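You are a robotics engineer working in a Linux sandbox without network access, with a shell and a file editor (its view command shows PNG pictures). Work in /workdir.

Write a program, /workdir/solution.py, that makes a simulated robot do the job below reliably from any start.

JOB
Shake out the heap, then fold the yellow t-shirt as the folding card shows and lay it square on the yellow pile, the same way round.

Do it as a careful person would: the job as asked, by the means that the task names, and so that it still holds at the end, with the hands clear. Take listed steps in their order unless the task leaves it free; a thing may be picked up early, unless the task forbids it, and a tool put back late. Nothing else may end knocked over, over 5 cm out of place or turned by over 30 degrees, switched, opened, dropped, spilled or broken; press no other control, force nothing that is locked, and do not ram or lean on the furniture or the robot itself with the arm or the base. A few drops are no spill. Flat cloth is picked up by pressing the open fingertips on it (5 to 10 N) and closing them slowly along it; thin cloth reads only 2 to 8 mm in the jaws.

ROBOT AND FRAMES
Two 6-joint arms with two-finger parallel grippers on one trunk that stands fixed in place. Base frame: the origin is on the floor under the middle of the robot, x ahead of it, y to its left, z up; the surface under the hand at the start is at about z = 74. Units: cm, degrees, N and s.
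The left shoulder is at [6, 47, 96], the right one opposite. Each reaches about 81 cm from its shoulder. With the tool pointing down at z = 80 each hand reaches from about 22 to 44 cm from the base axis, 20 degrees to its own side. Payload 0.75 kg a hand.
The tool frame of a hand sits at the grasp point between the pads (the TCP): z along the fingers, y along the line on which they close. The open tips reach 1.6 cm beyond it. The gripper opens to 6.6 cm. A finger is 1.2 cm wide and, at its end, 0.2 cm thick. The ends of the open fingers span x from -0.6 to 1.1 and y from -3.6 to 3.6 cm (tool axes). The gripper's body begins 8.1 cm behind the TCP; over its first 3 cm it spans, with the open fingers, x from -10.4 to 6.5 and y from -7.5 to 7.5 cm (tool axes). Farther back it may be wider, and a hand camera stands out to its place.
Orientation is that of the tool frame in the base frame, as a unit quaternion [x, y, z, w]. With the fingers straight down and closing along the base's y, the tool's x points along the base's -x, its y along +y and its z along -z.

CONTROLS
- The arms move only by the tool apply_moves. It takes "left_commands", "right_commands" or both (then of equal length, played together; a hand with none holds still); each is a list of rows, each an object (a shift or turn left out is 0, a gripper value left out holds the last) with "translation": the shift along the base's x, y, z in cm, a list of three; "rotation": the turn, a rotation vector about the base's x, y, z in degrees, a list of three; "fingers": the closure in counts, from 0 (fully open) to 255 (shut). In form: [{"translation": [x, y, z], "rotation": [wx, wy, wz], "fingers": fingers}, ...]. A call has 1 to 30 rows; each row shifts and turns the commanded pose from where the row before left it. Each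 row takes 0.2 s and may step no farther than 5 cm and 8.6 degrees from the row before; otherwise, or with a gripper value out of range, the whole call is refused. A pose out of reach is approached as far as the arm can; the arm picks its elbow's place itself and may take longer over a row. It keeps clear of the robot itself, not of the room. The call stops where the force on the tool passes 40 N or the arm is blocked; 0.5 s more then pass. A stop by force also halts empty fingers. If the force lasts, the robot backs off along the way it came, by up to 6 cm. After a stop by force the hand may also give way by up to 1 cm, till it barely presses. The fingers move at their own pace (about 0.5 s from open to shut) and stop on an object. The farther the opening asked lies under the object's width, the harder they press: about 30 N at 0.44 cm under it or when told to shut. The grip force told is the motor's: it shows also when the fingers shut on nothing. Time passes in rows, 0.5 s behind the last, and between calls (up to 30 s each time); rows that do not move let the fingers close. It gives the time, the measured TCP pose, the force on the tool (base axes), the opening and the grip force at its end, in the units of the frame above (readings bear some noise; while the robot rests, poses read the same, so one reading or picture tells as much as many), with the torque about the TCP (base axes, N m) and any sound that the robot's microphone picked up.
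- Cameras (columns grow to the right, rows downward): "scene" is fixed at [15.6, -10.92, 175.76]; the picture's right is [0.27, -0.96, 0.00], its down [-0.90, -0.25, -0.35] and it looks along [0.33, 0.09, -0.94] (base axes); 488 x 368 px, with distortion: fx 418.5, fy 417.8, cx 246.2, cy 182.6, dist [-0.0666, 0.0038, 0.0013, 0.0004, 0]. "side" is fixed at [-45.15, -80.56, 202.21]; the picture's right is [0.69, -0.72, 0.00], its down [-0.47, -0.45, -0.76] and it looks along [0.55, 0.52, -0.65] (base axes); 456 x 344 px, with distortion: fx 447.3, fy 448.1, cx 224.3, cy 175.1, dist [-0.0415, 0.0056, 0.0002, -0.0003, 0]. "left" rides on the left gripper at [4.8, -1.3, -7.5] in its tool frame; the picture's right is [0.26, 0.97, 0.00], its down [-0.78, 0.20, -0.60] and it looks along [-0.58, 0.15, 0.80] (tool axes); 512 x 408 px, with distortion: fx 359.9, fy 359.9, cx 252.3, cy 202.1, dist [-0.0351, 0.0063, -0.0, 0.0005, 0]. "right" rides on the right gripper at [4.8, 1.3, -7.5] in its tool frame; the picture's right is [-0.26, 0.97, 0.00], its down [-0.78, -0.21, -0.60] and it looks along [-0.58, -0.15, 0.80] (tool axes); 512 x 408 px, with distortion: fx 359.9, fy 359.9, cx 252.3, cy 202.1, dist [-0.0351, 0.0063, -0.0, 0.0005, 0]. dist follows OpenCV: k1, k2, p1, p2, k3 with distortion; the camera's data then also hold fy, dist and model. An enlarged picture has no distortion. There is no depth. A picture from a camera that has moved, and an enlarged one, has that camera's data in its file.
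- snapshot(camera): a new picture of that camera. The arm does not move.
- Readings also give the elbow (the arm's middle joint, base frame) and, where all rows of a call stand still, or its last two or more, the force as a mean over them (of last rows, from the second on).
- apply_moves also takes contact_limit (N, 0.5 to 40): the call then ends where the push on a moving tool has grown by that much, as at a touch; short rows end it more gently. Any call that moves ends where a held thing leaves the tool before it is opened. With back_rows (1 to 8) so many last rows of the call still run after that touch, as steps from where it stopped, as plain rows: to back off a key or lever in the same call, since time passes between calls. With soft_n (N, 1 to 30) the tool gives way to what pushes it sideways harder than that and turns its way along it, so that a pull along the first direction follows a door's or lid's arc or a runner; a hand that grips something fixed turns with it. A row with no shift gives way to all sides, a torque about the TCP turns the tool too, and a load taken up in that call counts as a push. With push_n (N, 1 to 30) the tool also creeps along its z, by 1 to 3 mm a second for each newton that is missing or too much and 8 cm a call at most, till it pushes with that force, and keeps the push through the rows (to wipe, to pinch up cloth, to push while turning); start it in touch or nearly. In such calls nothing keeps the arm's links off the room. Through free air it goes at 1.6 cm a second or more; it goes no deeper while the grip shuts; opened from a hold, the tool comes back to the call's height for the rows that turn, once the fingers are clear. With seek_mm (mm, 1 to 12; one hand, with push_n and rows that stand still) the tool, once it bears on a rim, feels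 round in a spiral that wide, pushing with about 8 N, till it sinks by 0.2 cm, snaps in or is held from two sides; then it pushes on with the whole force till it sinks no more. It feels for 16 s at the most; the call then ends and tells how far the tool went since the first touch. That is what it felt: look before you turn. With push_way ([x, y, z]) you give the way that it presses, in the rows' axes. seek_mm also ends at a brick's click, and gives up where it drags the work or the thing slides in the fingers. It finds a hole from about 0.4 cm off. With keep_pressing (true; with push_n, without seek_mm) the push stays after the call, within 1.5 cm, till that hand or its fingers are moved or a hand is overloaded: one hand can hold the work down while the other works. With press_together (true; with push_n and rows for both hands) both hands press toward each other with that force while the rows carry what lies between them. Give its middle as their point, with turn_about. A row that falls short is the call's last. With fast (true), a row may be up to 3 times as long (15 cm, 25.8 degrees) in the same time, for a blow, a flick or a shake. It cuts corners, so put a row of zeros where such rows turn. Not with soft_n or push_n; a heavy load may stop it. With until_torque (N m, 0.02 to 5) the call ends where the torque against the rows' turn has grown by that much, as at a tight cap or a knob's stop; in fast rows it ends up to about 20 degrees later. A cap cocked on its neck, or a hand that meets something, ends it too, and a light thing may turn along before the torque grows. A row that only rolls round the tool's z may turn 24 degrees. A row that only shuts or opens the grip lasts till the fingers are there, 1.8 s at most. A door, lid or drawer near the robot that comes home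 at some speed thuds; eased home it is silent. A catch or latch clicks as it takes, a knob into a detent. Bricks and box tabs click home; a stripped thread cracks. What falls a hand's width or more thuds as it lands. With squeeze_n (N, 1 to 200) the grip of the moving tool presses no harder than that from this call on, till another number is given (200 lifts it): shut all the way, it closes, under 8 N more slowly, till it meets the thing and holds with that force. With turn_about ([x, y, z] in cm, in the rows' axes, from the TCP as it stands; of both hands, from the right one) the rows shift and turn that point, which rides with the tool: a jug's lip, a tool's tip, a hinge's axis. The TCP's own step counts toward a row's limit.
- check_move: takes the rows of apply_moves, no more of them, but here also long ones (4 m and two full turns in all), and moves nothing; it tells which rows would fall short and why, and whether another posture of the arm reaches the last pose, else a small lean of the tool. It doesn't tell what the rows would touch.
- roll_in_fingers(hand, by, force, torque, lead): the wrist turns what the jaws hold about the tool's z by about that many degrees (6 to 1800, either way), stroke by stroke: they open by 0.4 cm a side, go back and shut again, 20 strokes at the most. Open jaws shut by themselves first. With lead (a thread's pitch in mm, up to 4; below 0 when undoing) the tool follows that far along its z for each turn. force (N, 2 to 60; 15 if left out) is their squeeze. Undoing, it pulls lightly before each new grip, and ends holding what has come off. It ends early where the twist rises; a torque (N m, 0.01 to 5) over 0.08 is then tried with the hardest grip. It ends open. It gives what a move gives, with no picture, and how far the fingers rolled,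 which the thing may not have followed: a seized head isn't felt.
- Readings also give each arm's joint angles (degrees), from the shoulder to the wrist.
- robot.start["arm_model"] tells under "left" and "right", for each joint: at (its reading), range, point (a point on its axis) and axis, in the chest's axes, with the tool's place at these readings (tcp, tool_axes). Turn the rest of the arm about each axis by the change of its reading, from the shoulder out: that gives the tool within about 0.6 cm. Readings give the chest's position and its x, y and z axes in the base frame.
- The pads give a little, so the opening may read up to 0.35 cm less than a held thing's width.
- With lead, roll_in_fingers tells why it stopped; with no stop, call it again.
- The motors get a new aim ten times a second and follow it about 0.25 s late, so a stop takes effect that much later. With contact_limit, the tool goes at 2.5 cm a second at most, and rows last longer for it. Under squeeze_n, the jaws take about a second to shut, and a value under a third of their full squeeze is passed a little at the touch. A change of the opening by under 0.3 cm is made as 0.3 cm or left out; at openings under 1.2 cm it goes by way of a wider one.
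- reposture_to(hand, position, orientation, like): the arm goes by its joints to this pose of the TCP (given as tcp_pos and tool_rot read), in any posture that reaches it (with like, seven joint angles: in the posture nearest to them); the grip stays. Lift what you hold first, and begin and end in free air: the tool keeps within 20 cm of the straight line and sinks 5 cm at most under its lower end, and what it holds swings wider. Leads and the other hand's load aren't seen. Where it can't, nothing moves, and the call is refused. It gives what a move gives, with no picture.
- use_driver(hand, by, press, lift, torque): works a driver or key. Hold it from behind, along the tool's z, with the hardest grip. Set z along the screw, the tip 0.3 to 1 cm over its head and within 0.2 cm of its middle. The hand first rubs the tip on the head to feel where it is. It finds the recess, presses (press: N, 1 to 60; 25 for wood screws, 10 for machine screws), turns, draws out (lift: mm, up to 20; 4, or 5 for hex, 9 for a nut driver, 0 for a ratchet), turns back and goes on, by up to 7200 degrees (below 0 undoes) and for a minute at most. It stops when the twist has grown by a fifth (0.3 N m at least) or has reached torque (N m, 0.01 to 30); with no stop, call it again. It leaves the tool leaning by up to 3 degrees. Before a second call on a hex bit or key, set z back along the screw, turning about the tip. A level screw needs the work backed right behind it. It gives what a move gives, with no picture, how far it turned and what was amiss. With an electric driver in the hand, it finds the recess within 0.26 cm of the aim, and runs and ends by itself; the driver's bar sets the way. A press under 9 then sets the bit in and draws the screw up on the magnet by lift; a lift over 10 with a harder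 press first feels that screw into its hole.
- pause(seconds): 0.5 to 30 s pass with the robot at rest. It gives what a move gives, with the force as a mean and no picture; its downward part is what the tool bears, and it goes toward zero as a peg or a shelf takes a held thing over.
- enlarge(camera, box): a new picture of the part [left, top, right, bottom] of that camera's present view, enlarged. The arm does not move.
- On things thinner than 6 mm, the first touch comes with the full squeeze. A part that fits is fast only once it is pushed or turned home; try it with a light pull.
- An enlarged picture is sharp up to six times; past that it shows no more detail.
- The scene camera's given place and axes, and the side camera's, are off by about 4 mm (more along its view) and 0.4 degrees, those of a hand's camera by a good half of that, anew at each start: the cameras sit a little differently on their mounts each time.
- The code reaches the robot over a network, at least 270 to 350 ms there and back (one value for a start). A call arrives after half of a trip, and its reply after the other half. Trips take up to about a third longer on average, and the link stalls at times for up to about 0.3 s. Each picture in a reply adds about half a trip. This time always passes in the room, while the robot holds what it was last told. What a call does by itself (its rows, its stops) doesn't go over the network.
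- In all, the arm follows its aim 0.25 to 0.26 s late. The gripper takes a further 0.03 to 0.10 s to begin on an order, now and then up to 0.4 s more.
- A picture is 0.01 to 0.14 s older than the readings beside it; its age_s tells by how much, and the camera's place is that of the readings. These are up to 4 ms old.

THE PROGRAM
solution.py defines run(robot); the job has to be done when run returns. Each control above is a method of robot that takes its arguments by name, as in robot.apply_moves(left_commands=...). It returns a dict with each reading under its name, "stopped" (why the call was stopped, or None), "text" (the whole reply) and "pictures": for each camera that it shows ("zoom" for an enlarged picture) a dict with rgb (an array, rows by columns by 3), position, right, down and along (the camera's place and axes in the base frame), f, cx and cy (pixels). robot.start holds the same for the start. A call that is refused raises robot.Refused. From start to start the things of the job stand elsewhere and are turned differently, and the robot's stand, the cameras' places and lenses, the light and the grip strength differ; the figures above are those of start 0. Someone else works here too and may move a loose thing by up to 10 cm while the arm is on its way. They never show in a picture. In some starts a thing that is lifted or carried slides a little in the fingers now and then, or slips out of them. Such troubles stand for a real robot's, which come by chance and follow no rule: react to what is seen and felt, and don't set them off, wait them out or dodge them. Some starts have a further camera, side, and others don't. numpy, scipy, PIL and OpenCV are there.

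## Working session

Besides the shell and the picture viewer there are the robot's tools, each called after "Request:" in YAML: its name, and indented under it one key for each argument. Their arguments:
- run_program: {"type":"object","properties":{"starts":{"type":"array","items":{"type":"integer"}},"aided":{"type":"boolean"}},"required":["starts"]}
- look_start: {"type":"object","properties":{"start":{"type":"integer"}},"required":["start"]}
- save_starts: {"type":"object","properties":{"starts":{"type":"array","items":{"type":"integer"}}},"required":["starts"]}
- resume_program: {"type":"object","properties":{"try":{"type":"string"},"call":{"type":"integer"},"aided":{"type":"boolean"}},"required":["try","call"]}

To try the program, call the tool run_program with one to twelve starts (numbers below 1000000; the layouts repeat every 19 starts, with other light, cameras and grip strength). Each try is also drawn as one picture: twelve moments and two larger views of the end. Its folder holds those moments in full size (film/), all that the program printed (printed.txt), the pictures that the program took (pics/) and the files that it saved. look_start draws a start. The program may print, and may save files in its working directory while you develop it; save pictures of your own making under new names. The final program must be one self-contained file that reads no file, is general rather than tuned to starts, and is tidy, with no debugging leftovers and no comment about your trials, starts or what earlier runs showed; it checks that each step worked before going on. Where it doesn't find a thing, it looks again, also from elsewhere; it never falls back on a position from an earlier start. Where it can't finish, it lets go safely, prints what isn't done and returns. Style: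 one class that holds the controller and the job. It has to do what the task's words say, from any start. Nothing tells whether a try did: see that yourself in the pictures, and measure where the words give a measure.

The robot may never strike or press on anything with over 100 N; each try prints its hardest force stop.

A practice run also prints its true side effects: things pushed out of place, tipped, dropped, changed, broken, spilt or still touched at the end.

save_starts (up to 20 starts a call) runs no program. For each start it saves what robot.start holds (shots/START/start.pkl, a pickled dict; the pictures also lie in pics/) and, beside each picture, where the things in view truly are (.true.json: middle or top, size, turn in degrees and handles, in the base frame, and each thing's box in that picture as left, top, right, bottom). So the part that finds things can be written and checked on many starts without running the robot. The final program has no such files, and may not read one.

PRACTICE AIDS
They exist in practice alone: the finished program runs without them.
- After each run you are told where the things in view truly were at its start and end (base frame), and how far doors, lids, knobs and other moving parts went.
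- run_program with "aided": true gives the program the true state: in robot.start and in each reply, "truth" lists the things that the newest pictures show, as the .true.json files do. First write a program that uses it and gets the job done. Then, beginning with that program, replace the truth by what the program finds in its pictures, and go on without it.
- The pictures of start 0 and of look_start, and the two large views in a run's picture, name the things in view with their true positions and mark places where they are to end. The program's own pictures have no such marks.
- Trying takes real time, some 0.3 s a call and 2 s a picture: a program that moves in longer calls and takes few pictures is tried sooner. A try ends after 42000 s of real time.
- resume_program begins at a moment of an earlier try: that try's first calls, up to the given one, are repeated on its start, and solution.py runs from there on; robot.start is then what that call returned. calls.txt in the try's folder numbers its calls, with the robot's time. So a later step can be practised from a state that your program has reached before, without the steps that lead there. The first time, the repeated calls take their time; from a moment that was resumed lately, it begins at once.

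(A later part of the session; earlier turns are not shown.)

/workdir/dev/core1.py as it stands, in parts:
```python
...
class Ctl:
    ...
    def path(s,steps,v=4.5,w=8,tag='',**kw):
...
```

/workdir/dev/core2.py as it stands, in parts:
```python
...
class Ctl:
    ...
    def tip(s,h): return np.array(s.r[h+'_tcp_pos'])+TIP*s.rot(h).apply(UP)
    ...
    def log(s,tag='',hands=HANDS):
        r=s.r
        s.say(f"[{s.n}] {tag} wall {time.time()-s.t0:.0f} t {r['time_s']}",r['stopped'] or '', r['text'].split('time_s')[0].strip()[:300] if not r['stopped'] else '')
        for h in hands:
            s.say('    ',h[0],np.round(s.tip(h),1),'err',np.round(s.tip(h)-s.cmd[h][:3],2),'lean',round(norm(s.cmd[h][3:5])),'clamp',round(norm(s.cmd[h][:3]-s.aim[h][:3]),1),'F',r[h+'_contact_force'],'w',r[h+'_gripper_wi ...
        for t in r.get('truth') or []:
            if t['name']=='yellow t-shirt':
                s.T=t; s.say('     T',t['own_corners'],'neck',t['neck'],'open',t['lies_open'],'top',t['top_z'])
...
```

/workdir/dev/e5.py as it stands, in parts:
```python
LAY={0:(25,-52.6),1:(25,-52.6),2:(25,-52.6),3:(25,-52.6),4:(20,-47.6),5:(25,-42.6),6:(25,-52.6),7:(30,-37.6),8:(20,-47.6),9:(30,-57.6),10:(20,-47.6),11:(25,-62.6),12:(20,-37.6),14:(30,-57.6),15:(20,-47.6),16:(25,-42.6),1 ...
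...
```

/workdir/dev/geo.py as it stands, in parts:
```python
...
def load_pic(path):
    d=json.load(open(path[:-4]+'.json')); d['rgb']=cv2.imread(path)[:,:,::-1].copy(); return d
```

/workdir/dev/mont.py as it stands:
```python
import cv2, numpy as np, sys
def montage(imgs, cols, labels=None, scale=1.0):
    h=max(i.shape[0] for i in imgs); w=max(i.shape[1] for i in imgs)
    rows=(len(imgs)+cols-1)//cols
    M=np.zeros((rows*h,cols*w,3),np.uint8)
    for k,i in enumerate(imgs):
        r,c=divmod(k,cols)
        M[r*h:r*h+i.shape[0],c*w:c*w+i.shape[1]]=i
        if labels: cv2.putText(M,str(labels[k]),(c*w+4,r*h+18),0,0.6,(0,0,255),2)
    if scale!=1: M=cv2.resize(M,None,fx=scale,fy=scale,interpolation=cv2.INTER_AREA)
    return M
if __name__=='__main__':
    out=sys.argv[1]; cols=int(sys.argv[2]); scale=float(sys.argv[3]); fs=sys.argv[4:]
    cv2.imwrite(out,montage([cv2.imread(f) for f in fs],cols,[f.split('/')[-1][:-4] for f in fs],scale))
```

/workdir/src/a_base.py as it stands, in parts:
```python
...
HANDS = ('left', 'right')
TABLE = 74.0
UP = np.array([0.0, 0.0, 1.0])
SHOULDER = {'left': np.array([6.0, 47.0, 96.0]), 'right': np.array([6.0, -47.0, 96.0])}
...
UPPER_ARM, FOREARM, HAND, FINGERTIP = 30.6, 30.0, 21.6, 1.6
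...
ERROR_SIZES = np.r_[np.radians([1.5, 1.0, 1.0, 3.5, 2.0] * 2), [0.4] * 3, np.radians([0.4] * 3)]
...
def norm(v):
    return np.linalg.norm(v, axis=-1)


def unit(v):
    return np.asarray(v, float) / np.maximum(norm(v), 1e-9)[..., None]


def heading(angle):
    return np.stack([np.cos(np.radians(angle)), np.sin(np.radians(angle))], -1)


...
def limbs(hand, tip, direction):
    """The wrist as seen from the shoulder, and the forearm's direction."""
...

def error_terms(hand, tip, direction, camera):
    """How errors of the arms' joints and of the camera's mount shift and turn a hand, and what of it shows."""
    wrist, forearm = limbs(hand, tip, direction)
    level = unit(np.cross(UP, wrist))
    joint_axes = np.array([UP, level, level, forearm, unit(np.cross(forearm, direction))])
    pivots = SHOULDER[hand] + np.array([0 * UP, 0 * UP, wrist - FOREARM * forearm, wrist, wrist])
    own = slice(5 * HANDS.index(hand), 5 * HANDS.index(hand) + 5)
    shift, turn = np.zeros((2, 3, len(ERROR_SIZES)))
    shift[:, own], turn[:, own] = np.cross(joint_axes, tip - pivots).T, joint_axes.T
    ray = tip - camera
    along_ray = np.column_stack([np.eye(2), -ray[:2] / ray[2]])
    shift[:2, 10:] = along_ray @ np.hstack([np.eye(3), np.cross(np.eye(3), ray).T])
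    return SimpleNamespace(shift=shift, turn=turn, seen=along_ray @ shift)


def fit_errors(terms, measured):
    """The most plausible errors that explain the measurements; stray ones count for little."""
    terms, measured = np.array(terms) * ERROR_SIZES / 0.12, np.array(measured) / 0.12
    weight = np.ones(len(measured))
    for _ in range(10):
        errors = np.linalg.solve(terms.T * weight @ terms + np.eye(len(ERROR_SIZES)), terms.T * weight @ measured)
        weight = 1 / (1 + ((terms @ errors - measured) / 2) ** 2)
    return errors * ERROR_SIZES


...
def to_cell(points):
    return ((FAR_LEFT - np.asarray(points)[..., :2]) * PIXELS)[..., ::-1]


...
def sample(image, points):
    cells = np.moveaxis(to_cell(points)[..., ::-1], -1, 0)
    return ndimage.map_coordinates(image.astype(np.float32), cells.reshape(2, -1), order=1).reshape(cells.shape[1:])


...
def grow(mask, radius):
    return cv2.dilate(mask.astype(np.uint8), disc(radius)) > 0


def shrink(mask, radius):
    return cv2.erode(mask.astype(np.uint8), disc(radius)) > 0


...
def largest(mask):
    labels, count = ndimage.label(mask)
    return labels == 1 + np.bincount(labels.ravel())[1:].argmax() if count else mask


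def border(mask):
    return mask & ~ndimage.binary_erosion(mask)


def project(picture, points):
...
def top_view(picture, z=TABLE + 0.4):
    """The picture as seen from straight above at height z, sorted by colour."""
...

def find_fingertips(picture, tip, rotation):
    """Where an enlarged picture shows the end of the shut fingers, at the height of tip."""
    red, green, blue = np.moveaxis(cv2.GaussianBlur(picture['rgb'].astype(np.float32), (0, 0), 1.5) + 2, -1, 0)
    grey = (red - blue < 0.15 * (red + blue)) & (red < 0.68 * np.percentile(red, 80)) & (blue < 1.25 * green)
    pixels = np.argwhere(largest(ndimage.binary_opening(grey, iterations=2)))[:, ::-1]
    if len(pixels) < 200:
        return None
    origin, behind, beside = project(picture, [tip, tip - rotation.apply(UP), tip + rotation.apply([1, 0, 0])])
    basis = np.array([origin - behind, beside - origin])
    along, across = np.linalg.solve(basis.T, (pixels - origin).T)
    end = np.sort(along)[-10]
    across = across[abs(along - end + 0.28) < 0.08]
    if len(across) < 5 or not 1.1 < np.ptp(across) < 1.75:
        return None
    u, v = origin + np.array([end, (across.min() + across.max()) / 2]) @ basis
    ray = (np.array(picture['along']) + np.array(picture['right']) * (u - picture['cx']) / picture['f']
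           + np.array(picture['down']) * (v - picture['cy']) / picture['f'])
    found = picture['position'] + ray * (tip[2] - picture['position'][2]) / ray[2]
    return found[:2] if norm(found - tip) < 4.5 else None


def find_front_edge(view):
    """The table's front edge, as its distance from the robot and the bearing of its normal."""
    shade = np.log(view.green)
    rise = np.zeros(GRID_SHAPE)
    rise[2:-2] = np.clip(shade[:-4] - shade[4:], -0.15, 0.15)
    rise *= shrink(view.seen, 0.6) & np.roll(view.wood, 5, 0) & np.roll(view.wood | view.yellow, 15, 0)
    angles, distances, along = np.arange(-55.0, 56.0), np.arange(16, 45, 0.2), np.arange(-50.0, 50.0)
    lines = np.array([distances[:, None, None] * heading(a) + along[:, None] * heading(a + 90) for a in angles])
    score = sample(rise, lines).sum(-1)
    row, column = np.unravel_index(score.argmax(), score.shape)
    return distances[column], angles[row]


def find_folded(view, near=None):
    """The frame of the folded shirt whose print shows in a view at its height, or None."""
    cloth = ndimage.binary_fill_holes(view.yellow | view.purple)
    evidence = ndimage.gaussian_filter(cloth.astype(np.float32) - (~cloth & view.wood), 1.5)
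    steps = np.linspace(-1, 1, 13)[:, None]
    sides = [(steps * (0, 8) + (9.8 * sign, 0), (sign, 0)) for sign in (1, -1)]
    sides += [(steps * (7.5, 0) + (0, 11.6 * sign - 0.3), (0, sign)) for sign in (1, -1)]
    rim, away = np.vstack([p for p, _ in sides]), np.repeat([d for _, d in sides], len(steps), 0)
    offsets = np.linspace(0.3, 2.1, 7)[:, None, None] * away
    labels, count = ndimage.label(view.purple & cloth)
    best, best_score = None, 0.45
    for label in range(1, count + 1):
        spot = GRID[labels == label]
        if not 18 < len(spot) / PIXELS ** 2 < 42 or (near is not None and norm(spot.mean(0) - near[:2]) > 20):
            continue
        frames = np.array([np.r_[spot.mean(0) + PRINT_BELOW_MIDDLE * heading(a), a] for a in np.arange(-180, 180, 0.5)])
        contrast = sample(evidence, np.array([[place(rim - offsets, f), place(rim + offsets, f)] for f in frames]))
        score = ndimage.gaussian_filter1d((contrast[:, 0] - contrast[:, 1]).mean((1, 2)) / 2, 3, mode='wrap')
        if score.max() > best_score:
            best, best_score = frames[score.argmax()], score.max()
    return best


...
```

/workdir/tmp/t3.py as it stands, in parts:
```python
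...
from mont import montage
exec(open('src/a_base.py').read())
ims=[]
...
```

View /workdir/tmp/a.png

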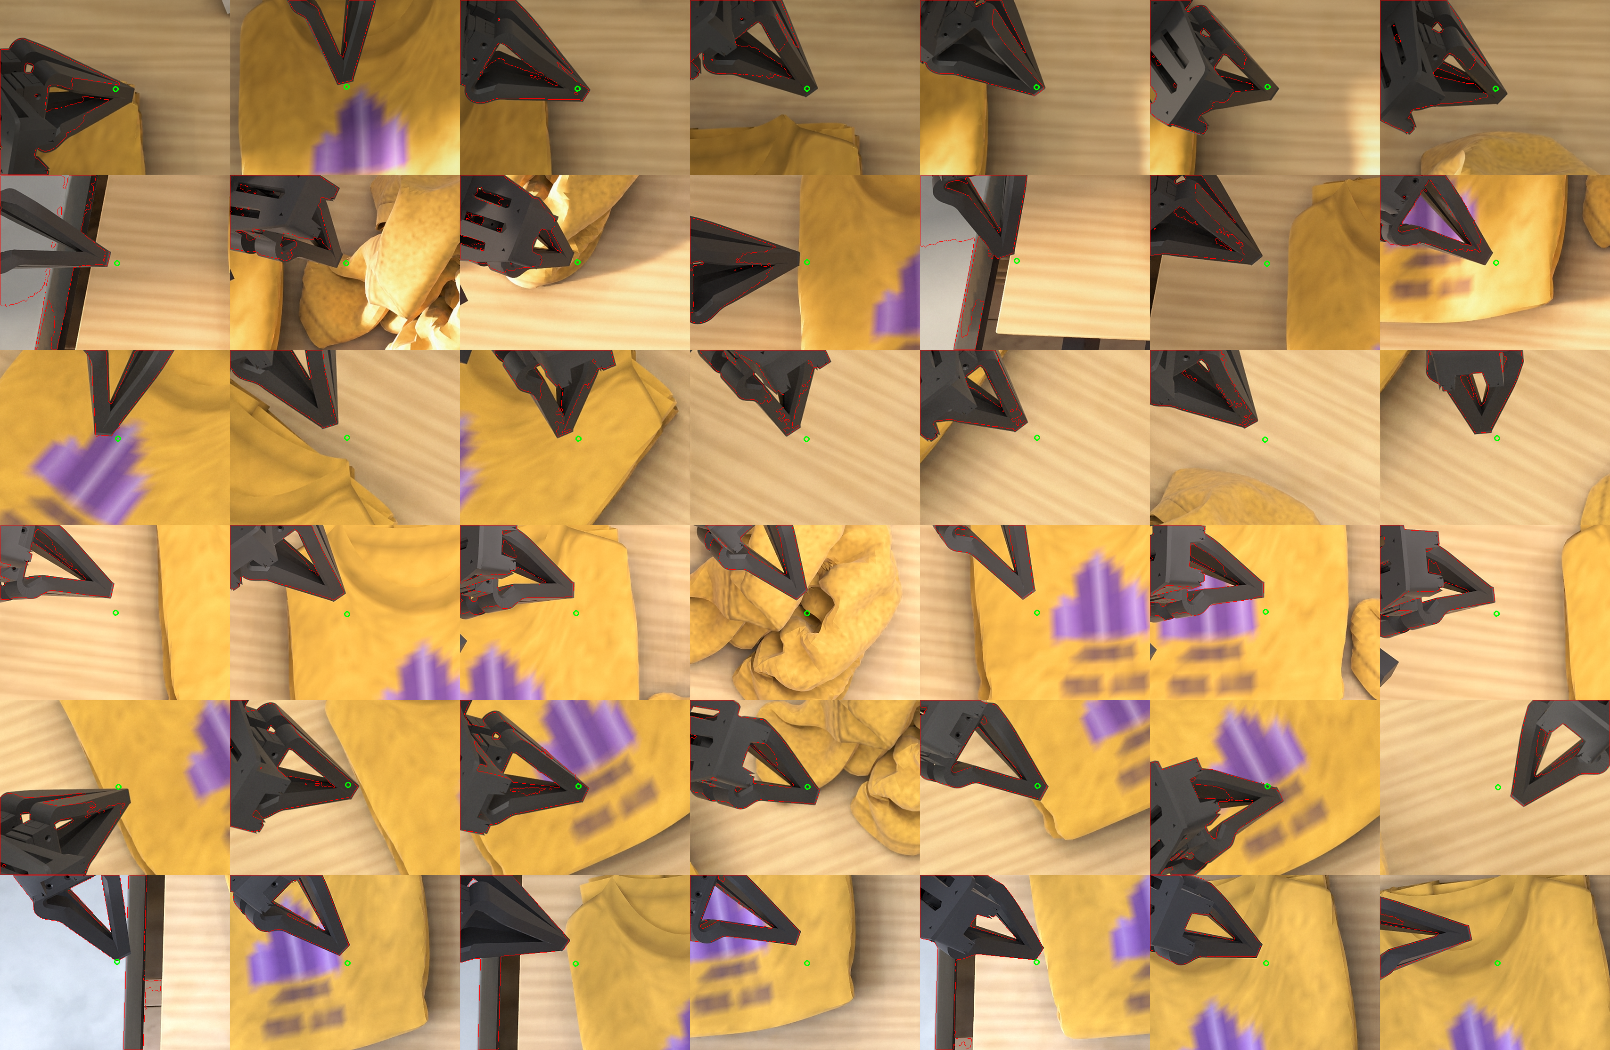

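```bash
cd /workdir; python - <<'E'
s=open('src/a_base.py').read()
old=s[s.index('def error_terms'):s.index('def fit_errors')]
new='''def error_terms(hand, tip, direction, camera):
    """How errors of the arms' joints and of the camera's mount shift a hand in the picture, and turn it."""
    wrist, forearm = limbs(hand, tip, direction)
    level = unit(np.cross(UP, wrist))
    joint_axes = np.array([UP, level, level, forearm, unit(np.cross(forearm, direction))])
    pivots = SHOULDER[hand] + np.array([0 * UP, 0 * UP, wrist - FOREARM * forearm, wrist, wrist])
    own = slice(5 * HANDS.index(hand), 5 * HANDS.index(hand) + 5)
    shift, turn = np.zeros((2, 3, len(ERROR_SIZES)))
    shift[:, own], turn[:, own] = np.cross(joint_axes, tip - pivots).T, joint_axes.T
    ray = tip - camera
    shift[:, 10:] = np.hstack([np.eye(3), np.cross(np.eye(3), ray).T])
    return shift[:2] - np.outer(ray[:2] / ray[2], shift[2]), turn


'''
s=s.replace(old,new)
old=s[s.index('def find_fingertips'):s.index('def find_front_edge')]
new='''def find_fingertips(picture, tip, rotation):
    """Where an enlarged picture shows the end of the shut fingers, at the height of tip."""
    red, _, blue = np.moveaxis(cv2.GaussianBlur(picture['rgb'].astype(np.float32), (0, 0), 1.5) + 2, -1, 0)
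    warmth, background = np.log(red / blue), np.percentile(red, 70)
    darkest = red <= np.percentile(red, 5)
    grey = (abs(warmth - np.median(warmth[darkest]) - 0.05) < 0.3) & (red < 0.72 * background)
    pixels = np.argwhere(largest(ndimage.binary_opening(grey, iterations=2)))[:, ::-1]
    if len(pixels) < 200:
        return None
    origin, behind, beside = project(picture, [tip, tip - rotation.apply(UP), tip + rotation.apply([1, 0, 0])])
    basis = np.array([origin - behind, beside - origin])
    along, across = np.linalg.solve(basis.T, (pixels - origin).T)
    end = np.sort(along)[-10]
    across = across[abs(along - end + 0.5) < 0.08]
    if len(across) < 5 or not 1.05 < np.ptp(across) < 2.0:
        return None
    u, v = origin + np.array([end, (across.min() + across.max()) / 2 + 0.1]) @ basis
    ray = (np.array(picture['along']) + np.array(picture['right']) * (u - picture['cx']) / picture['f']
           + np.array(picture['down']) * (v - picture['cy']) / picture['f'])
    found = picture['position'] + ray * (tip[2] - picture['position'][2]) / ray[2]
    return found[:2] if norm(found - tip) < 4.5 else None


'''
s=s.replace(old,new)
open('src/a_base.py','w').write(s)
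E
cat > tmp/t2.py <<'E'
import sys,time,pickle,re
exec(open('src/a_base.py').read())
T=[]
for s in (0,1,3,4,5,9,11,12,14,16,17,26):
    out=pickle.load(open(f'runs/010_start{s}/cal.pkl','rb'))[0]
    A=[];b=[];H=[];n={'left':0,'right':0}; tried=0; Rs=[]
    for o in out:
        if o['kind']!='tip': continue
        R=Rotation.from_quat(o['quat']); cam=np.array(o['pic']['position']); v=R.inv().apply(unit(cam-o['tip']))
        good=abs(v[1])>=.7 and -.6<=v[0]<=.2
        f=find_fingertips(o['pic'],o['tip'],R); tried+=good
        if f is None: continue
        t=error_terms(o['h'],o['tip'],R.apply(UP),cam)[0]; A+=list(t); b+=list(f-o['tip'][:2]); n[o['h']]+=1; H+=[good]*2; Rs.append((R,o['tip']-cam))
    A=np.array(A); b=np.array(b); H=np.array(H); e=fit_errors(A[H],b[H]); d=(b-A@e).reshape(-1,2); r=norm(d)
    for (R,ray),dd,h in zip(Rs,d,H[::2]):
        P=np.column_stack([np.eye(2),-ray[:2]/ray[2]]); 
        if h: T.append(np.linalg.solve(P@R.as_matrix()[:,[0,2]],dd))
    print(s,n,'good',H.sum()//2,'of',tried,'res',np.round(np.percentile(r,[50,90]),2),np.round(np.degrees(e[:10]),1),np.round(e[10:13],1),np.round(np.degrees(e[13:]),1))
print(np.median(T,0))
E
python tmp/t2.py
cat > tmp/t4.py <<'E'
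import sys,time; sys.path.insert(0,'dev')
import pickle, glob, json
from mont import montage
from geo import load_pic
exec(open('src/a_base.py').read())
exec(open('dev/e5.py').read().split('def rigid')[0])
ims=[];lab=[]
for s in (7,10,13,22,26,28,32,37,45,11,30,8):
    p=pickle.load(open(f'shots/{s}/start.pkl','rb'))['pictures']['scene']; v=top_view(p,TABLE)
    e=find_front_edge(v); o=v.rgb[:,:,::-1].copy(); o[~v.seen]=0
    o[border(v.wood|v.yellow)]=(255,0,0)
    a,b=(to_cell(e[0]*heading(e[1])+k*heading(e[1]+90)).astype(int) for k in(-60,60)); cv2.line(o,tuple(map(int,a)),tuple(map(int,b)),(0,0,255),1)
    if s%19 in LAY:
        E,B=LAY[s%19]; cv2.circle(o,tuple(map(int,to_cell([E+8.5,B]))),8,(0,255,0),2)
    ims.append(o); lab.append(s)
cv2.imwrite('tmp/a.png',montage(ims,3,lab,.75))
E
python tmp/t4.py
```

```text
0 {'left': 24, 'right': 28} good 20 of 22 res [0.13 0.28] [ 0.2 -0.   0.3 -0.6 -1.3 -1.3 -0.4 -0.3  1.9  0.9] [-0.1 -0.   0.2] [0.1 0.  0.2]
1 {'left': 26, 'right': 30} good 27 of 27 res [0.17 0.32] [ 1.9  0.5 -0.9 -2.3  3.1 -0.9 -0.8  0.5  3.   0.8] [0.  0.2 0.9] [-0.2 -0.2 -0.4]
3 {'left': 25, 'right': 28} good 18 of 20 res [0.14 0.29] [ 1.1  0.1  0.8 -3.  -0.6 -1.8  0.3  0.1  3.3  2. ] [-0.5  0.   0.4] [0.1 0.4 0.2]
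4 {'left': 23, 'right': 19} good 17 of 19 res [0.11 0.24] [-0.5  0.2 -0.1  1.7  1.6  1.2 -0.   0.6 -3.5  1. ] [ 0.1 -0.1  0.1] [-0.2 -0.2 -0.4]
5 {'left': 27, 'right': 27} good 20 of 20 res [0.12 0.28] [-0.4  0.2  0.3  2.4  0.3  0.7  0.2  0.  -1.   0.2] [ 0.1  0.4 -0.3] [0.7 0.  0. ]
9 {'left': 28, 'right': 24} good 20 of 20 res [0.14 0.28] [-0.8 -0.   0.2  0.5  0.3 -0.5  0.1  0.6 -1.   3.2] [-0.1 -0.1  0.1] [-0.   0.   0.4]
11 {'left': 21, 'right': 17} good 14 of 19 res [0.17 0.41] [ 2.6 -0.2  0.7 -6.4 -1.1  1.1 -0.4 -0.  -4.5 -0.9] [-0.1  0.2  0.2] [0.1 0.1 0.1]
12 {'left': 26, 'right': 23} good 16 of 20 res [0.14 0.28] [ 0.2 -0.5  0.3 -0.4 -0.5 -1.4 -0.4 -0.6  1.4  3.4] [-0.4  0.2  0.3] [0.1 0.3 0.5]
14 {'left': 20, 'right': 18} good 21 of 22 res [0.12 0.32] [ 0.4 -0.3  0.  -0.2  0.6 -0.5 -0.3  0.1  1.1 -0.8] [0.  0.1 0.2] [ 0.1  0.1 -0.3]
16 {'left': 26, 'right': 29} good 19 of 20 res [0.15 0.33] [-0.4  0.1  0.4  1.  -0.4 -0.7 -0.3  0.   0.6  1.3] [0.1 0.  0.4] [ 0.  -0.2  0.1]
17 {'left': 26, 'right': 17} good 19 of 20 res [0.11 0.25] [ 0.8 -0.4  0.2 -1.6 -0.7  1.2 -0.9  0.1 -4.  -0.9] [-0.2  0.2  0.2] [ 0.4  0.3 -0.1]
26 {'left': 25, 'right': 20} good 19 of 22 res [0.13 0.34] [-0.7  0.5 -0.2  2.2  1.3 -0.   0.1 -0.3  0.3  2. ] [ 0.   0.  -0.1] [-0.1  0.1  0.3]
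[ 0.0026951  -0.00251382]
```

View /workdir/tmp/a.png

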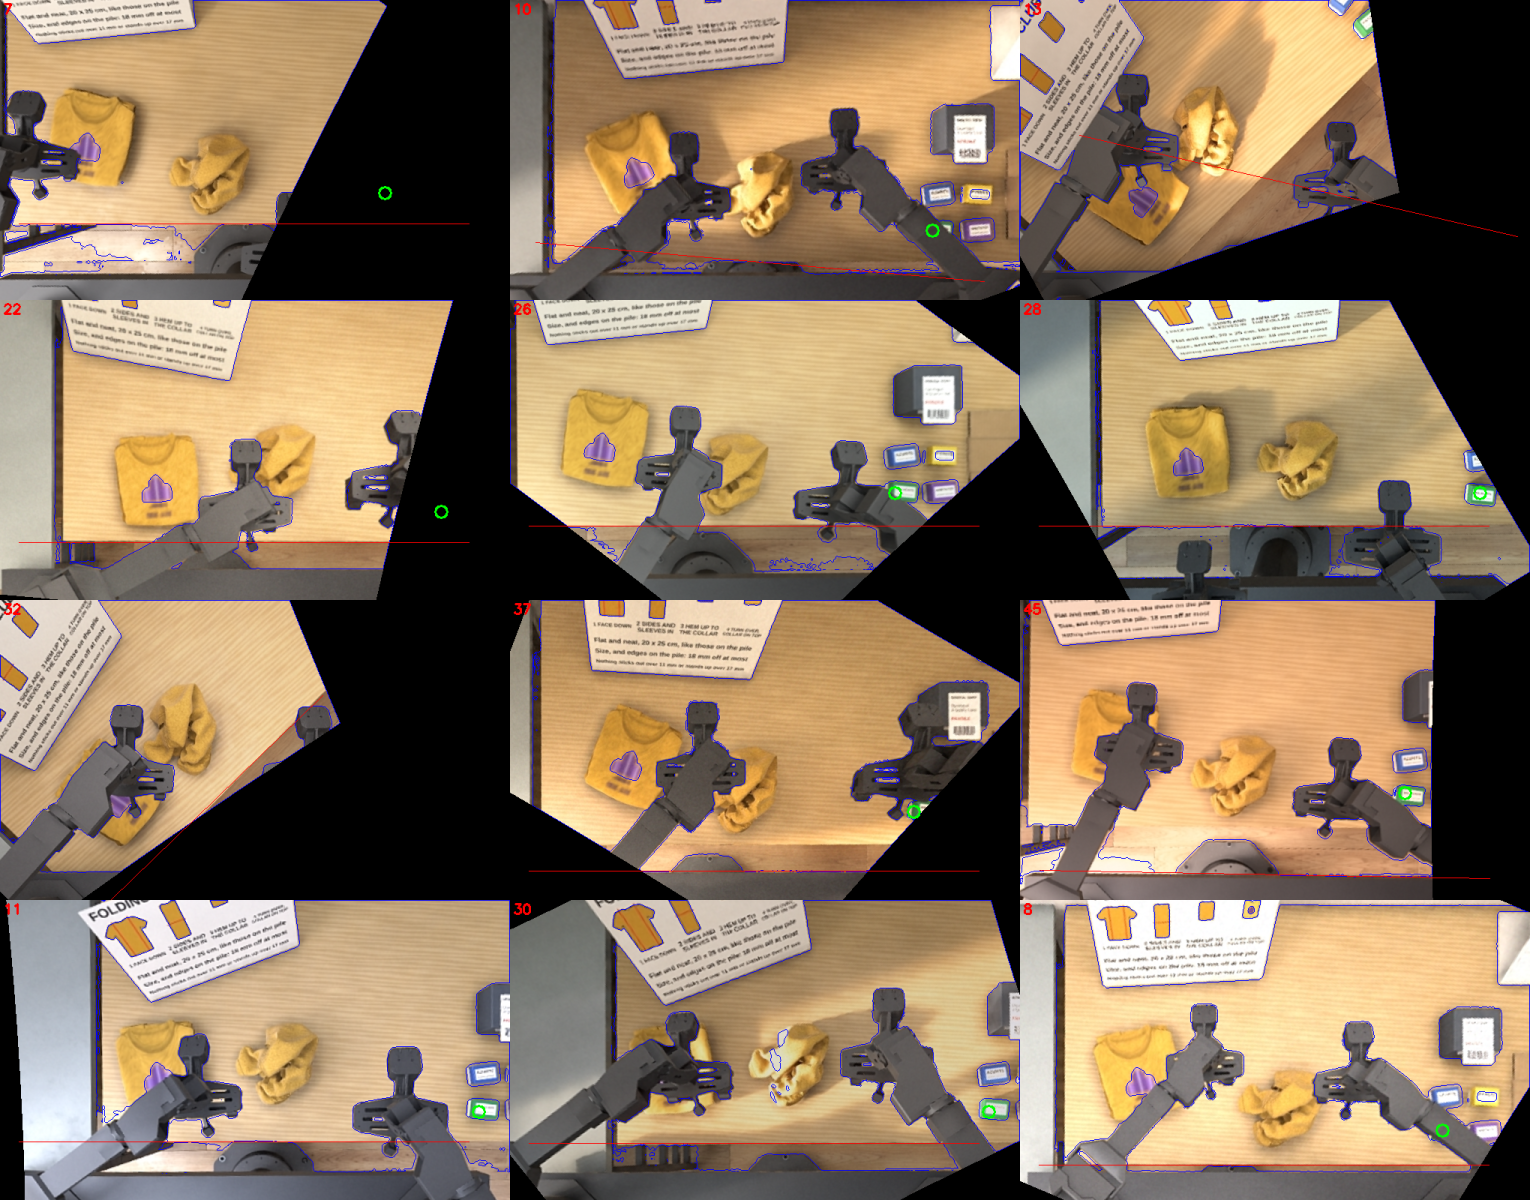

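```bash
cd /workdir; python - <<'E'
s=open('src/a_base.py').read()
old=s[s.index('def find_front_edge'):s.index('def find_folded')]
new='''def find_front_edge(view):
    """The table's front edge, as its distance from the robot and the bearing of its normal."""
    red, green, blue = np.moveaxis(np.log(view.rgb + 4.0), -1, 0)
    wood = shrink(view.wood, 0.6)
    angles, distances, along = np.arange(-54.0, 55.0), np.arange(14, 48, 0.25), np.arange(-50.0, 50.0)
    lines = np.array([distances[:, None, None] * heading(a) + along[:, None] * heading(a + 90) for a in angles])
    weight, beam = sample(wood, lines), sample(view.seen & ~view.wood & ~view.yellow, lines)

    def band(values, start):
        return np.roll(ndimage.uniform_filter1d(values, 8, axis=1), -start - 4, axis=1)

    both = np.minimum(band(weight, 1), band(weight, -9)) > 0.9
    steps = [(np.clip((band(shade, 0) - band(shade, -8)) / step, -1, 1) * both).sum(-1)
             for shade, step in ((sample(red - green, lines), 0.03), (sample(green - blue, lines), 0.1))]
    onto_floor = np.hypot(*steps)
    onto_robot = (band(weight, 2) * band(beam, -8)).sum(-1)
    score = np.maximum(onto_floor, 0.25 * onto_robot)[:, 9:-9]
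    row, column = np.unravel_index(score.argmax(), score.shape)
    return distances[column + 9], angles[row], onto_floor[:, 9:-9].max(), onto_robot[:, 9:-9].max()


'''
s=s.replace(old,new)
open('src/a_base.py','w').write(s)
E
cat > tmp/t5.py <<'E'
import sys,time; sys.path.insert(0,'dev')
import pickle, glob, json
from mont import montage
from geo import load_pic
exec(open('src/a_base.py').read())
exec(open('dev/e5.py').read().split('def rigid')[0])
bad=[];ims=[];lab=[]
P=[(s,pickle.load(open(f'shots/{s}/start.pkl','rb'))['pictures']['scene']) for s in list(range(38))+[45]]
P+=[(s,load_pic(f'runs/008_start{s}/pics/002_scene.png')) for s in (0,1,3,4,5,9,11,12,14,16,17,26)]
for s,p in P:
    v=top_view(p,TABLE); t0=time.time(); e=find_front_edge(v); t=LAY.get(s%19,(37,0))[0]
    bad.append(f"{s}({t}):{e[0]-t:+.1f}/{e[1]:.0f}"+(f"[{e[2]:.0f},{e[3]:.0f}]" if len(e)>2 else ''))
    if abs(e[0]-t)>1.3 or abs(e[1])>1:
        h=np.log((v.rgb[...,0]+4.)/(v.rgb[...,1]+4.)); h=cv2.GaussianBlur(h,(0,0),2); h=np.clip(128+(h-np.median(h[v.wood]))*1500,0,255).astype(np.uint8)
        ims+=[v.rgb[150:,:,::-1],np.dstack([h[150:]]*3)]; lab+=[s,s]
print('  '.join(bad),time.time()-t0)
cv2.imwrite('tmp/a.png',montage(ims,4,lab,.55))
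E
python tmp/t5.py
```

```text
0(25):+0.8/0[73,54]  1(25):+0.5/0[78,61]  2(25):+0.5/0[46,25]  3(25):-7.2/-1[14,73]  4(20):+1.8/-1[75,84]  5(25):+0.0/0[48,76]  6(25):+1.5/-1[26,64]  7(30):+7.0/-1[13,36]  8(20):+0.8/0[70,71]  9(30):-0.8/0[69,36]  10(20):+0.2/1[23,39]  11(25):+2.0/-4[22,26]  12(20):+1.2/-1[40,72]  13(37):-2.8/-42[0,1]  14(30):+0.8/0[71,34]  15(20):+1.5/0[27,47]  16(25):+1.0/0[78,29]  17(20):+1.5/0[58,79]  18(25):+19.0/15[35,24]  19(25):+0.2/0[94,57]  20(25):-0.2/-1[83,52]  21(25):+1.5/0[40,25]  22(25):+0.8/0[46,38]  23(20):+1.5/0[49,75]  24(25):-0.2/1[44,56]  25(25):+11.8/4[21,17]  26(30):-2.5/-2[29,25]  27(20):+2.0/-2[35,49]  28(30):+3.8/-1[41,62]  29(20):+2.0/0[72,73]  30(25):+2.2/-3[68,40]  31(20):+10.8/7[41,62]  32(37):-2.8/41[31,14]  33(30):+0.5/0[74,40]  34(20):+1.5/0[71,80]  35(25):-1.2/1[69,70]  36(20):+9.5/-4[26,88]  37(25):+0.0/-1[37,36]  45(30):-1.2/-2[49,36]  0(25):+1.2/-1[75,53]  1(25):+1.2/-1[91,65]  3(25):-7.2/-1[18,72]  4(20):+6.0/4[81,84]  5(25):+0.0/0[53,75]  9(30):+0.2/-2[70,37]  11(25):+2.5/-3[40,40]  12(20):+0.8/0[36,72]  14(30):+1.0/0[81,39]  16(25):+1.2/1[79,28]  17(20):+1.5/0[75,88]  26(30):+0.5/0[76,29] 0.24131321907043457
```

```bash
cd /workdir; python - <<'E'
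s=open('src/a_base.py').read()
old=s[s.index('def find_front_edge'):s.index('def find_folded')]
new='''def find_front_edge(view):
    """The table's front edge, as its distance from the robot and the bearing of its normal.

    It is the furthest straight line along which the wood's colour changes sharply.
    """
    red, green, blue = np.moveaxis(np.log(view.rgb + 4.0), -1, 0)
    angles, distances, along = np.arange(-54.0, 55.0), np.arange(15, 48, 0.25), np.arange(-50.0, 50.0)
    lines = np.array([distances[:, None, None] * heading(a) + along[:, None] * heading(a + 90) for a in angles])
    wood = sample(view.wood & shrink(view.seen, 1.5) & ~grow(largest(view.yellow), 1), lines)[:, 8:] > 0.5
    change = 0
    for shade, step in ((green, 0.3), (red - green, 0.05), (green - blue, 0.2)):
        values = sample(shade, lines)
        change += (np.clip((values[:, 6:-2] - values[:, 2:-6]) / step, -1, 1) * wood).sum(-1) ** 2
    score = np.sqrt(change)
    angle = score.max(1).argmax()
    peaks = score[angle] == ndimage.maximum_filter1d(score[angle], 9)
    return distances[4:-4][peaks & (score[angle] > 0.35 * score.max())][-1], angles[angle], [(float(d),int(v)) for d,v in zip(distances[4:-4][peaks],score[angle][peaks]) if v>8]


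'''
s=s.replace(old,new)
open('src/a_base.py','w').write(s)
t=open('tmp/t5.py').read()
t=t.replace('''(f"[{e[2]:.0f},{e[3]:.0f}]" if len(e)>2 else '')''','''(f" {e[2]}\\n" if len(e)>2 else '')''')
open('tmp/t5.py','w').write(t)
E
python tmp/t5.py
```

```text
0(25):+0.5/0 [(18.75, 92), (25.5, 131), (28.25, 25), (29.75, 16), (31.75, 14), (43.0, 11)]
  1(25):+0.0/0 [(17.75, 108), (22.0, 33), (25.0, 109), (28.5, 12), (31.5, 14), (33.75, 10), (37.0, 8), (39.25, 9), (40.5, 11), (43.0, 10), (46.0, 11)]
  2(25):+0.2/0 [(16.0, 77), (19.5, 24), (25.25, 94), (29.0, 11), (36.5, 27), (42.75, 13), (44.25, 13), (46.75, 11)]
  3(25):-1.0/0 [(17.25, 137), (20.5, 18), (24.0, 111), (28.25, 8), (30.5, 14), (33.0, 11), (43.0, 11), (45.0, 9), (46.25, 9)]
  4(20):+5.0/-1 [(18.25, 134), (20.0, 116), (25.0, 66), (28.0, 10), (31.75, 18), (34.5, 16), (45.5, 9)]
  5(25):+0.2/0 [(18.5, 145), (21.25, 27), (25.25, 95), (37.0, 11), (40.0, 8)]
  6(25):+0.8/0 [(18.75, 106), (25.75, 129), (31.5, 9), (35.0, 18), (42.75, 12)]
  7(30):+0.2/1 [(18.0, 17), (21.5, 11), (30.25, 42), (38.5, 8)]
  8(20):-0.2/0 [(17.5, 121), (19.75, 125), (24.5, 16), (27.25, 24), (30.75, 11), (32.75, 14), (35.25, 8), (38.25, 8), (40.0, 10), (44.5, 14)]
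  9(30):-0.8/0 [(17.0, 62), (19.75, 24), (23.5, 23), (29.25, 90)]
  10(20):+0.0/0 [(17.25, 56), (20.0, 66), (27.75, 18), (36.0, 8), (41.0, 19), (46.75, 11)]
  11(25):+12.0/0 [(17.5, 39), (20.25, 19), (22.5, 13), (25.5, 57), (30.75, 10), (37.0, 21), (41.25, 12)]
  12(20):-0.2/0 [(18.0, 123), (19.75, 84), (22.25, 11), (31.75, 9), (35.25, 9), (46.25, 8)]
  13(37):+6.5/-14 [(41.0, 11), (43.5, 12)]
  14(30):+0.8/0 [(16.75, 66), (20.75, 23), (24.25, 22), (25.75, 19), (30.75, 122), (33.75, 9), (36.75, 18), (38.25, 19), (40.5, 12), (42.75, 15), (44.25, 13)]
  15(20):+1.0/0 [(18.25, 52), (21.0, 68), (32.25, 13), (36.75, 11), (41.75, 22), (46.5, 13)]
  16(25):+0.8/0 [(18.25, 58), (22.0, 33), (25.75, 121), (32.0, 9), (36.5, 11), (39.75, 11), (42.25, 10), (46.0, 23)]
  17(20):+0.2/0 [(18.5, 132), (20.25, 123), (29.5, 9), (31.25, 12), (32.5, 9), (36.75, 10), (40.75, 12), (46.0, 19)]
  18(25):+10.8/0 [(17.25, 47), (21.25, 17), (26.25, 64), (29.0, 11), (34.0, 26), (35.75, 23), (37.25, 20), (39.75, 15), (41.75, 13), (45.75, 9)]
  19(25):+0.2/0 [(17.75, 101), (21.0, 35), (25.25, 135), (27.75, 38), (29.5, 33), (31.0, 30), (32.25, 29), (34.0, 21), (38.75, 9), (46.75, 11)]
  20(25):-0.2/0 [(17.25, 106), (20.5, 36), (24.75, 117), (28.25, 10), (30.5, 9), (32.0, 12), (33.5, 10), (35.5, 8), (42.25, 11), (44.75, 9)]
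  21(25):+6.0/0 [(18.25, 26), (23.75, 39), (26.25, 80), (31.0, 31), (33.25, 15), (35.0, 20), (38.0, 18), (39.75, 10), (42.0, 8), (43.5, 9), (45.5, 15)]
  22(25):+1.0/0 [(18.25, 64), (22.75, 21), (26.0, 88), (29.5, 9), (37.75, 13), (39.25, 14), (41.75, 11), (45.5, 15)]
  23(20):+0.2/0 [(18.25, 103), (20.25, 106), (25.25, 26), (31.25, 12), (32.75, 8), (34.25, 11), (41.75, 10)]
  24(25):-0.2/0 [(17.75, 106), (21.75, 21), (24.75, 53), (26.5, 17), (27.75, 16), (29.25, 11), (30.75, 9), (32.25, 11), (33.75, 10), (46.0, 11)]
  25(25):+21.0/-1 [(17.25, 17), (20.0, 20), (25.0, 35), (28.75, 19), (30.25, 14), (32.5, 11), (35.75, 21), (37.5, 14), (39.0, 9), (40.5, 14), (46.0, 21)]
  26(30):+10.0/0 [(17.25, 25), (23.25, 19), (26.75, 20), (30.0, 65), (34.5, 15), (37.0, 8), (40.0, 27)]
  27(20):+0.2/-1 [(17.75, 65), (20.25, 74), (26.75, 8), (31.0, 14), (32.75, 8), (34.5, 8), (37.75, 17), (41.0, 11), (43.5, 13), (45.5, 11)]
  28(30):-0.5/0 [(16.25, 21), (29.5, 92), (34.0, 16), (36.25, 9), (41.75, 12)]
  29(20):+1.0/0 [(18.75, 115), (21.0, 134), (22.5, 17), (23.75, 16), (26.0, 13), (28.75, 9), (31.75, 20), (34.0, 8), (37.25, 11), (41.0, 8), (43.75, 10)]
  30(25):+3.5/0 [(17.75, 77), (22.5, 37), (25.25, 106), (28.5, 43), (31.25, 11), (32.75, 12), (36.0, 9), (37.75, 14), (44.0, 8), (46.25, 13)]
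  31(20):+0.8/-1 [(18.5, 102), (20.75, 56), (29.5, 19), (35.0, 12), (41.75, 26), (45.5, 17)]
  32(37):-5.5/45 [(28.0, 10), (31.5, 51), (37.25, 14), (38.75, 14), (44.0, 8)]
  33(30):+0.2/0 [(17.5, 78), (21.0, 31), (23.25, 24), (26.25, 26), (30.25, 120), (32.75, 15), (34.5, 13), (36.25, 10), (37.75, 8), (40.0, 10)]
  34(20):+0.2/0 [(18.5, 124), (20.25, 138), (23.25, 9), (26.0, 11), (29.5, 9), (34.75, 11), (37.75, 9), (41.25, 20), (46.0, 14)]
  35(25):+0.0/0 [(18.0, 129), (22.5, 48), (25.0, 133), (29.75, 19), (33.5, 13), (35.5, 25), (39.0, 12), (41.25, 10), (46.5, 15)]
  36(20):-0.2/0 [(19.75, 157), (28.0, 13), (30.25, 11), (32.5, 10), (41.25, 19), (46.75, 12)]
  37(25):+0.2/0 [(17.25, 63), (21.5, 32), (25.25, 47), (29.25, 17), (30.75, 13), (32.75, 12), (34.0, 11), (41.0, 10), (44.25, 12), (46.5, 12)]
  45(30):+10.8/0 [(16.25, 59), (18.75, 17), (20.25, 17), (21.75, 18), (24.25, 32), (28.5, 30), (34.0, 11), (40.75, 34), (43.0, 11)]
  0(25):+0.5/0 [(18.75, 88), (23.0, 35), (25.5, 135), (27.75, 29), (29.75, 20), (31.25, 10), (36.75, 8), (44.0, 8), (46.0, 9)]
  1(25):+0.5/0 [(17.75, 119), (22.0, 34), (25.5, 139), (32.5, 27), (37.0, 14), (41.75, 10), (44.75, 11)]
  3(25):-1.0/0 [(17.25, 137), (20.5, 16), (24.0, 118), (43.5, 8)]
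  4(20):+5.0/-1 [(18.25, 135), (20.0, 129), (25.0, 58), (29.5, 10), (31.25, 11), (32.5, 11), (34.5, 19), (40.25, 21), (41.5, 19), (43.25, 11), (45.25, 8)]
  5(25):+0.2/0 [(18.5, 147), (21.25, 27), (25.25, 97), (36.25, 13), (46.25, 9)]
  9(30):-0.2/-1 [(17.5, 63), (20.0, 23), (24.0, 24), (27.5, 24), (29.75, 95), (35.75, 12)]
  11(25):+0.5/0 [(17.75, 46), (20.25, 21), (22.5, 18), (25.5, 87), (28.75, 8), (30.0, 8), (32.5, 9), (36.75, 12), (42.25, 9)]
  12(20):-0.2/0 [(18.0, 121), (19.75, 90), (22.25, 14), (30.75, 10), (41.0, 10), (44.75, 10)]
  14(30):+0.8/0 [(16.75, 79), (20.75, 24), (25.5, 26), (30.75, 143), (33.0, 18), (35.0, 16), (36.75, 27), (42.5, 16), (44.25, 9)]
  16(25):+0.8/0 [(18.25, 55), (22.25, 33), (25.75, 125), (31.75, 13), (36.75, 23), (45.0, 9), (46.75, 13)]
  17(20):+0.2/0 [(18.5, 142), (20.25, 136), (31.25, 11), (34.0, 8), (41.25, 11)]
  26(30):+0.0/0 [(16.75, 49), (23.0, 22), (26.75, 28), (30.0, 116), (34.5, 9), (37.0, 8), (41.0, 12)]
 0.19333958625793457
```

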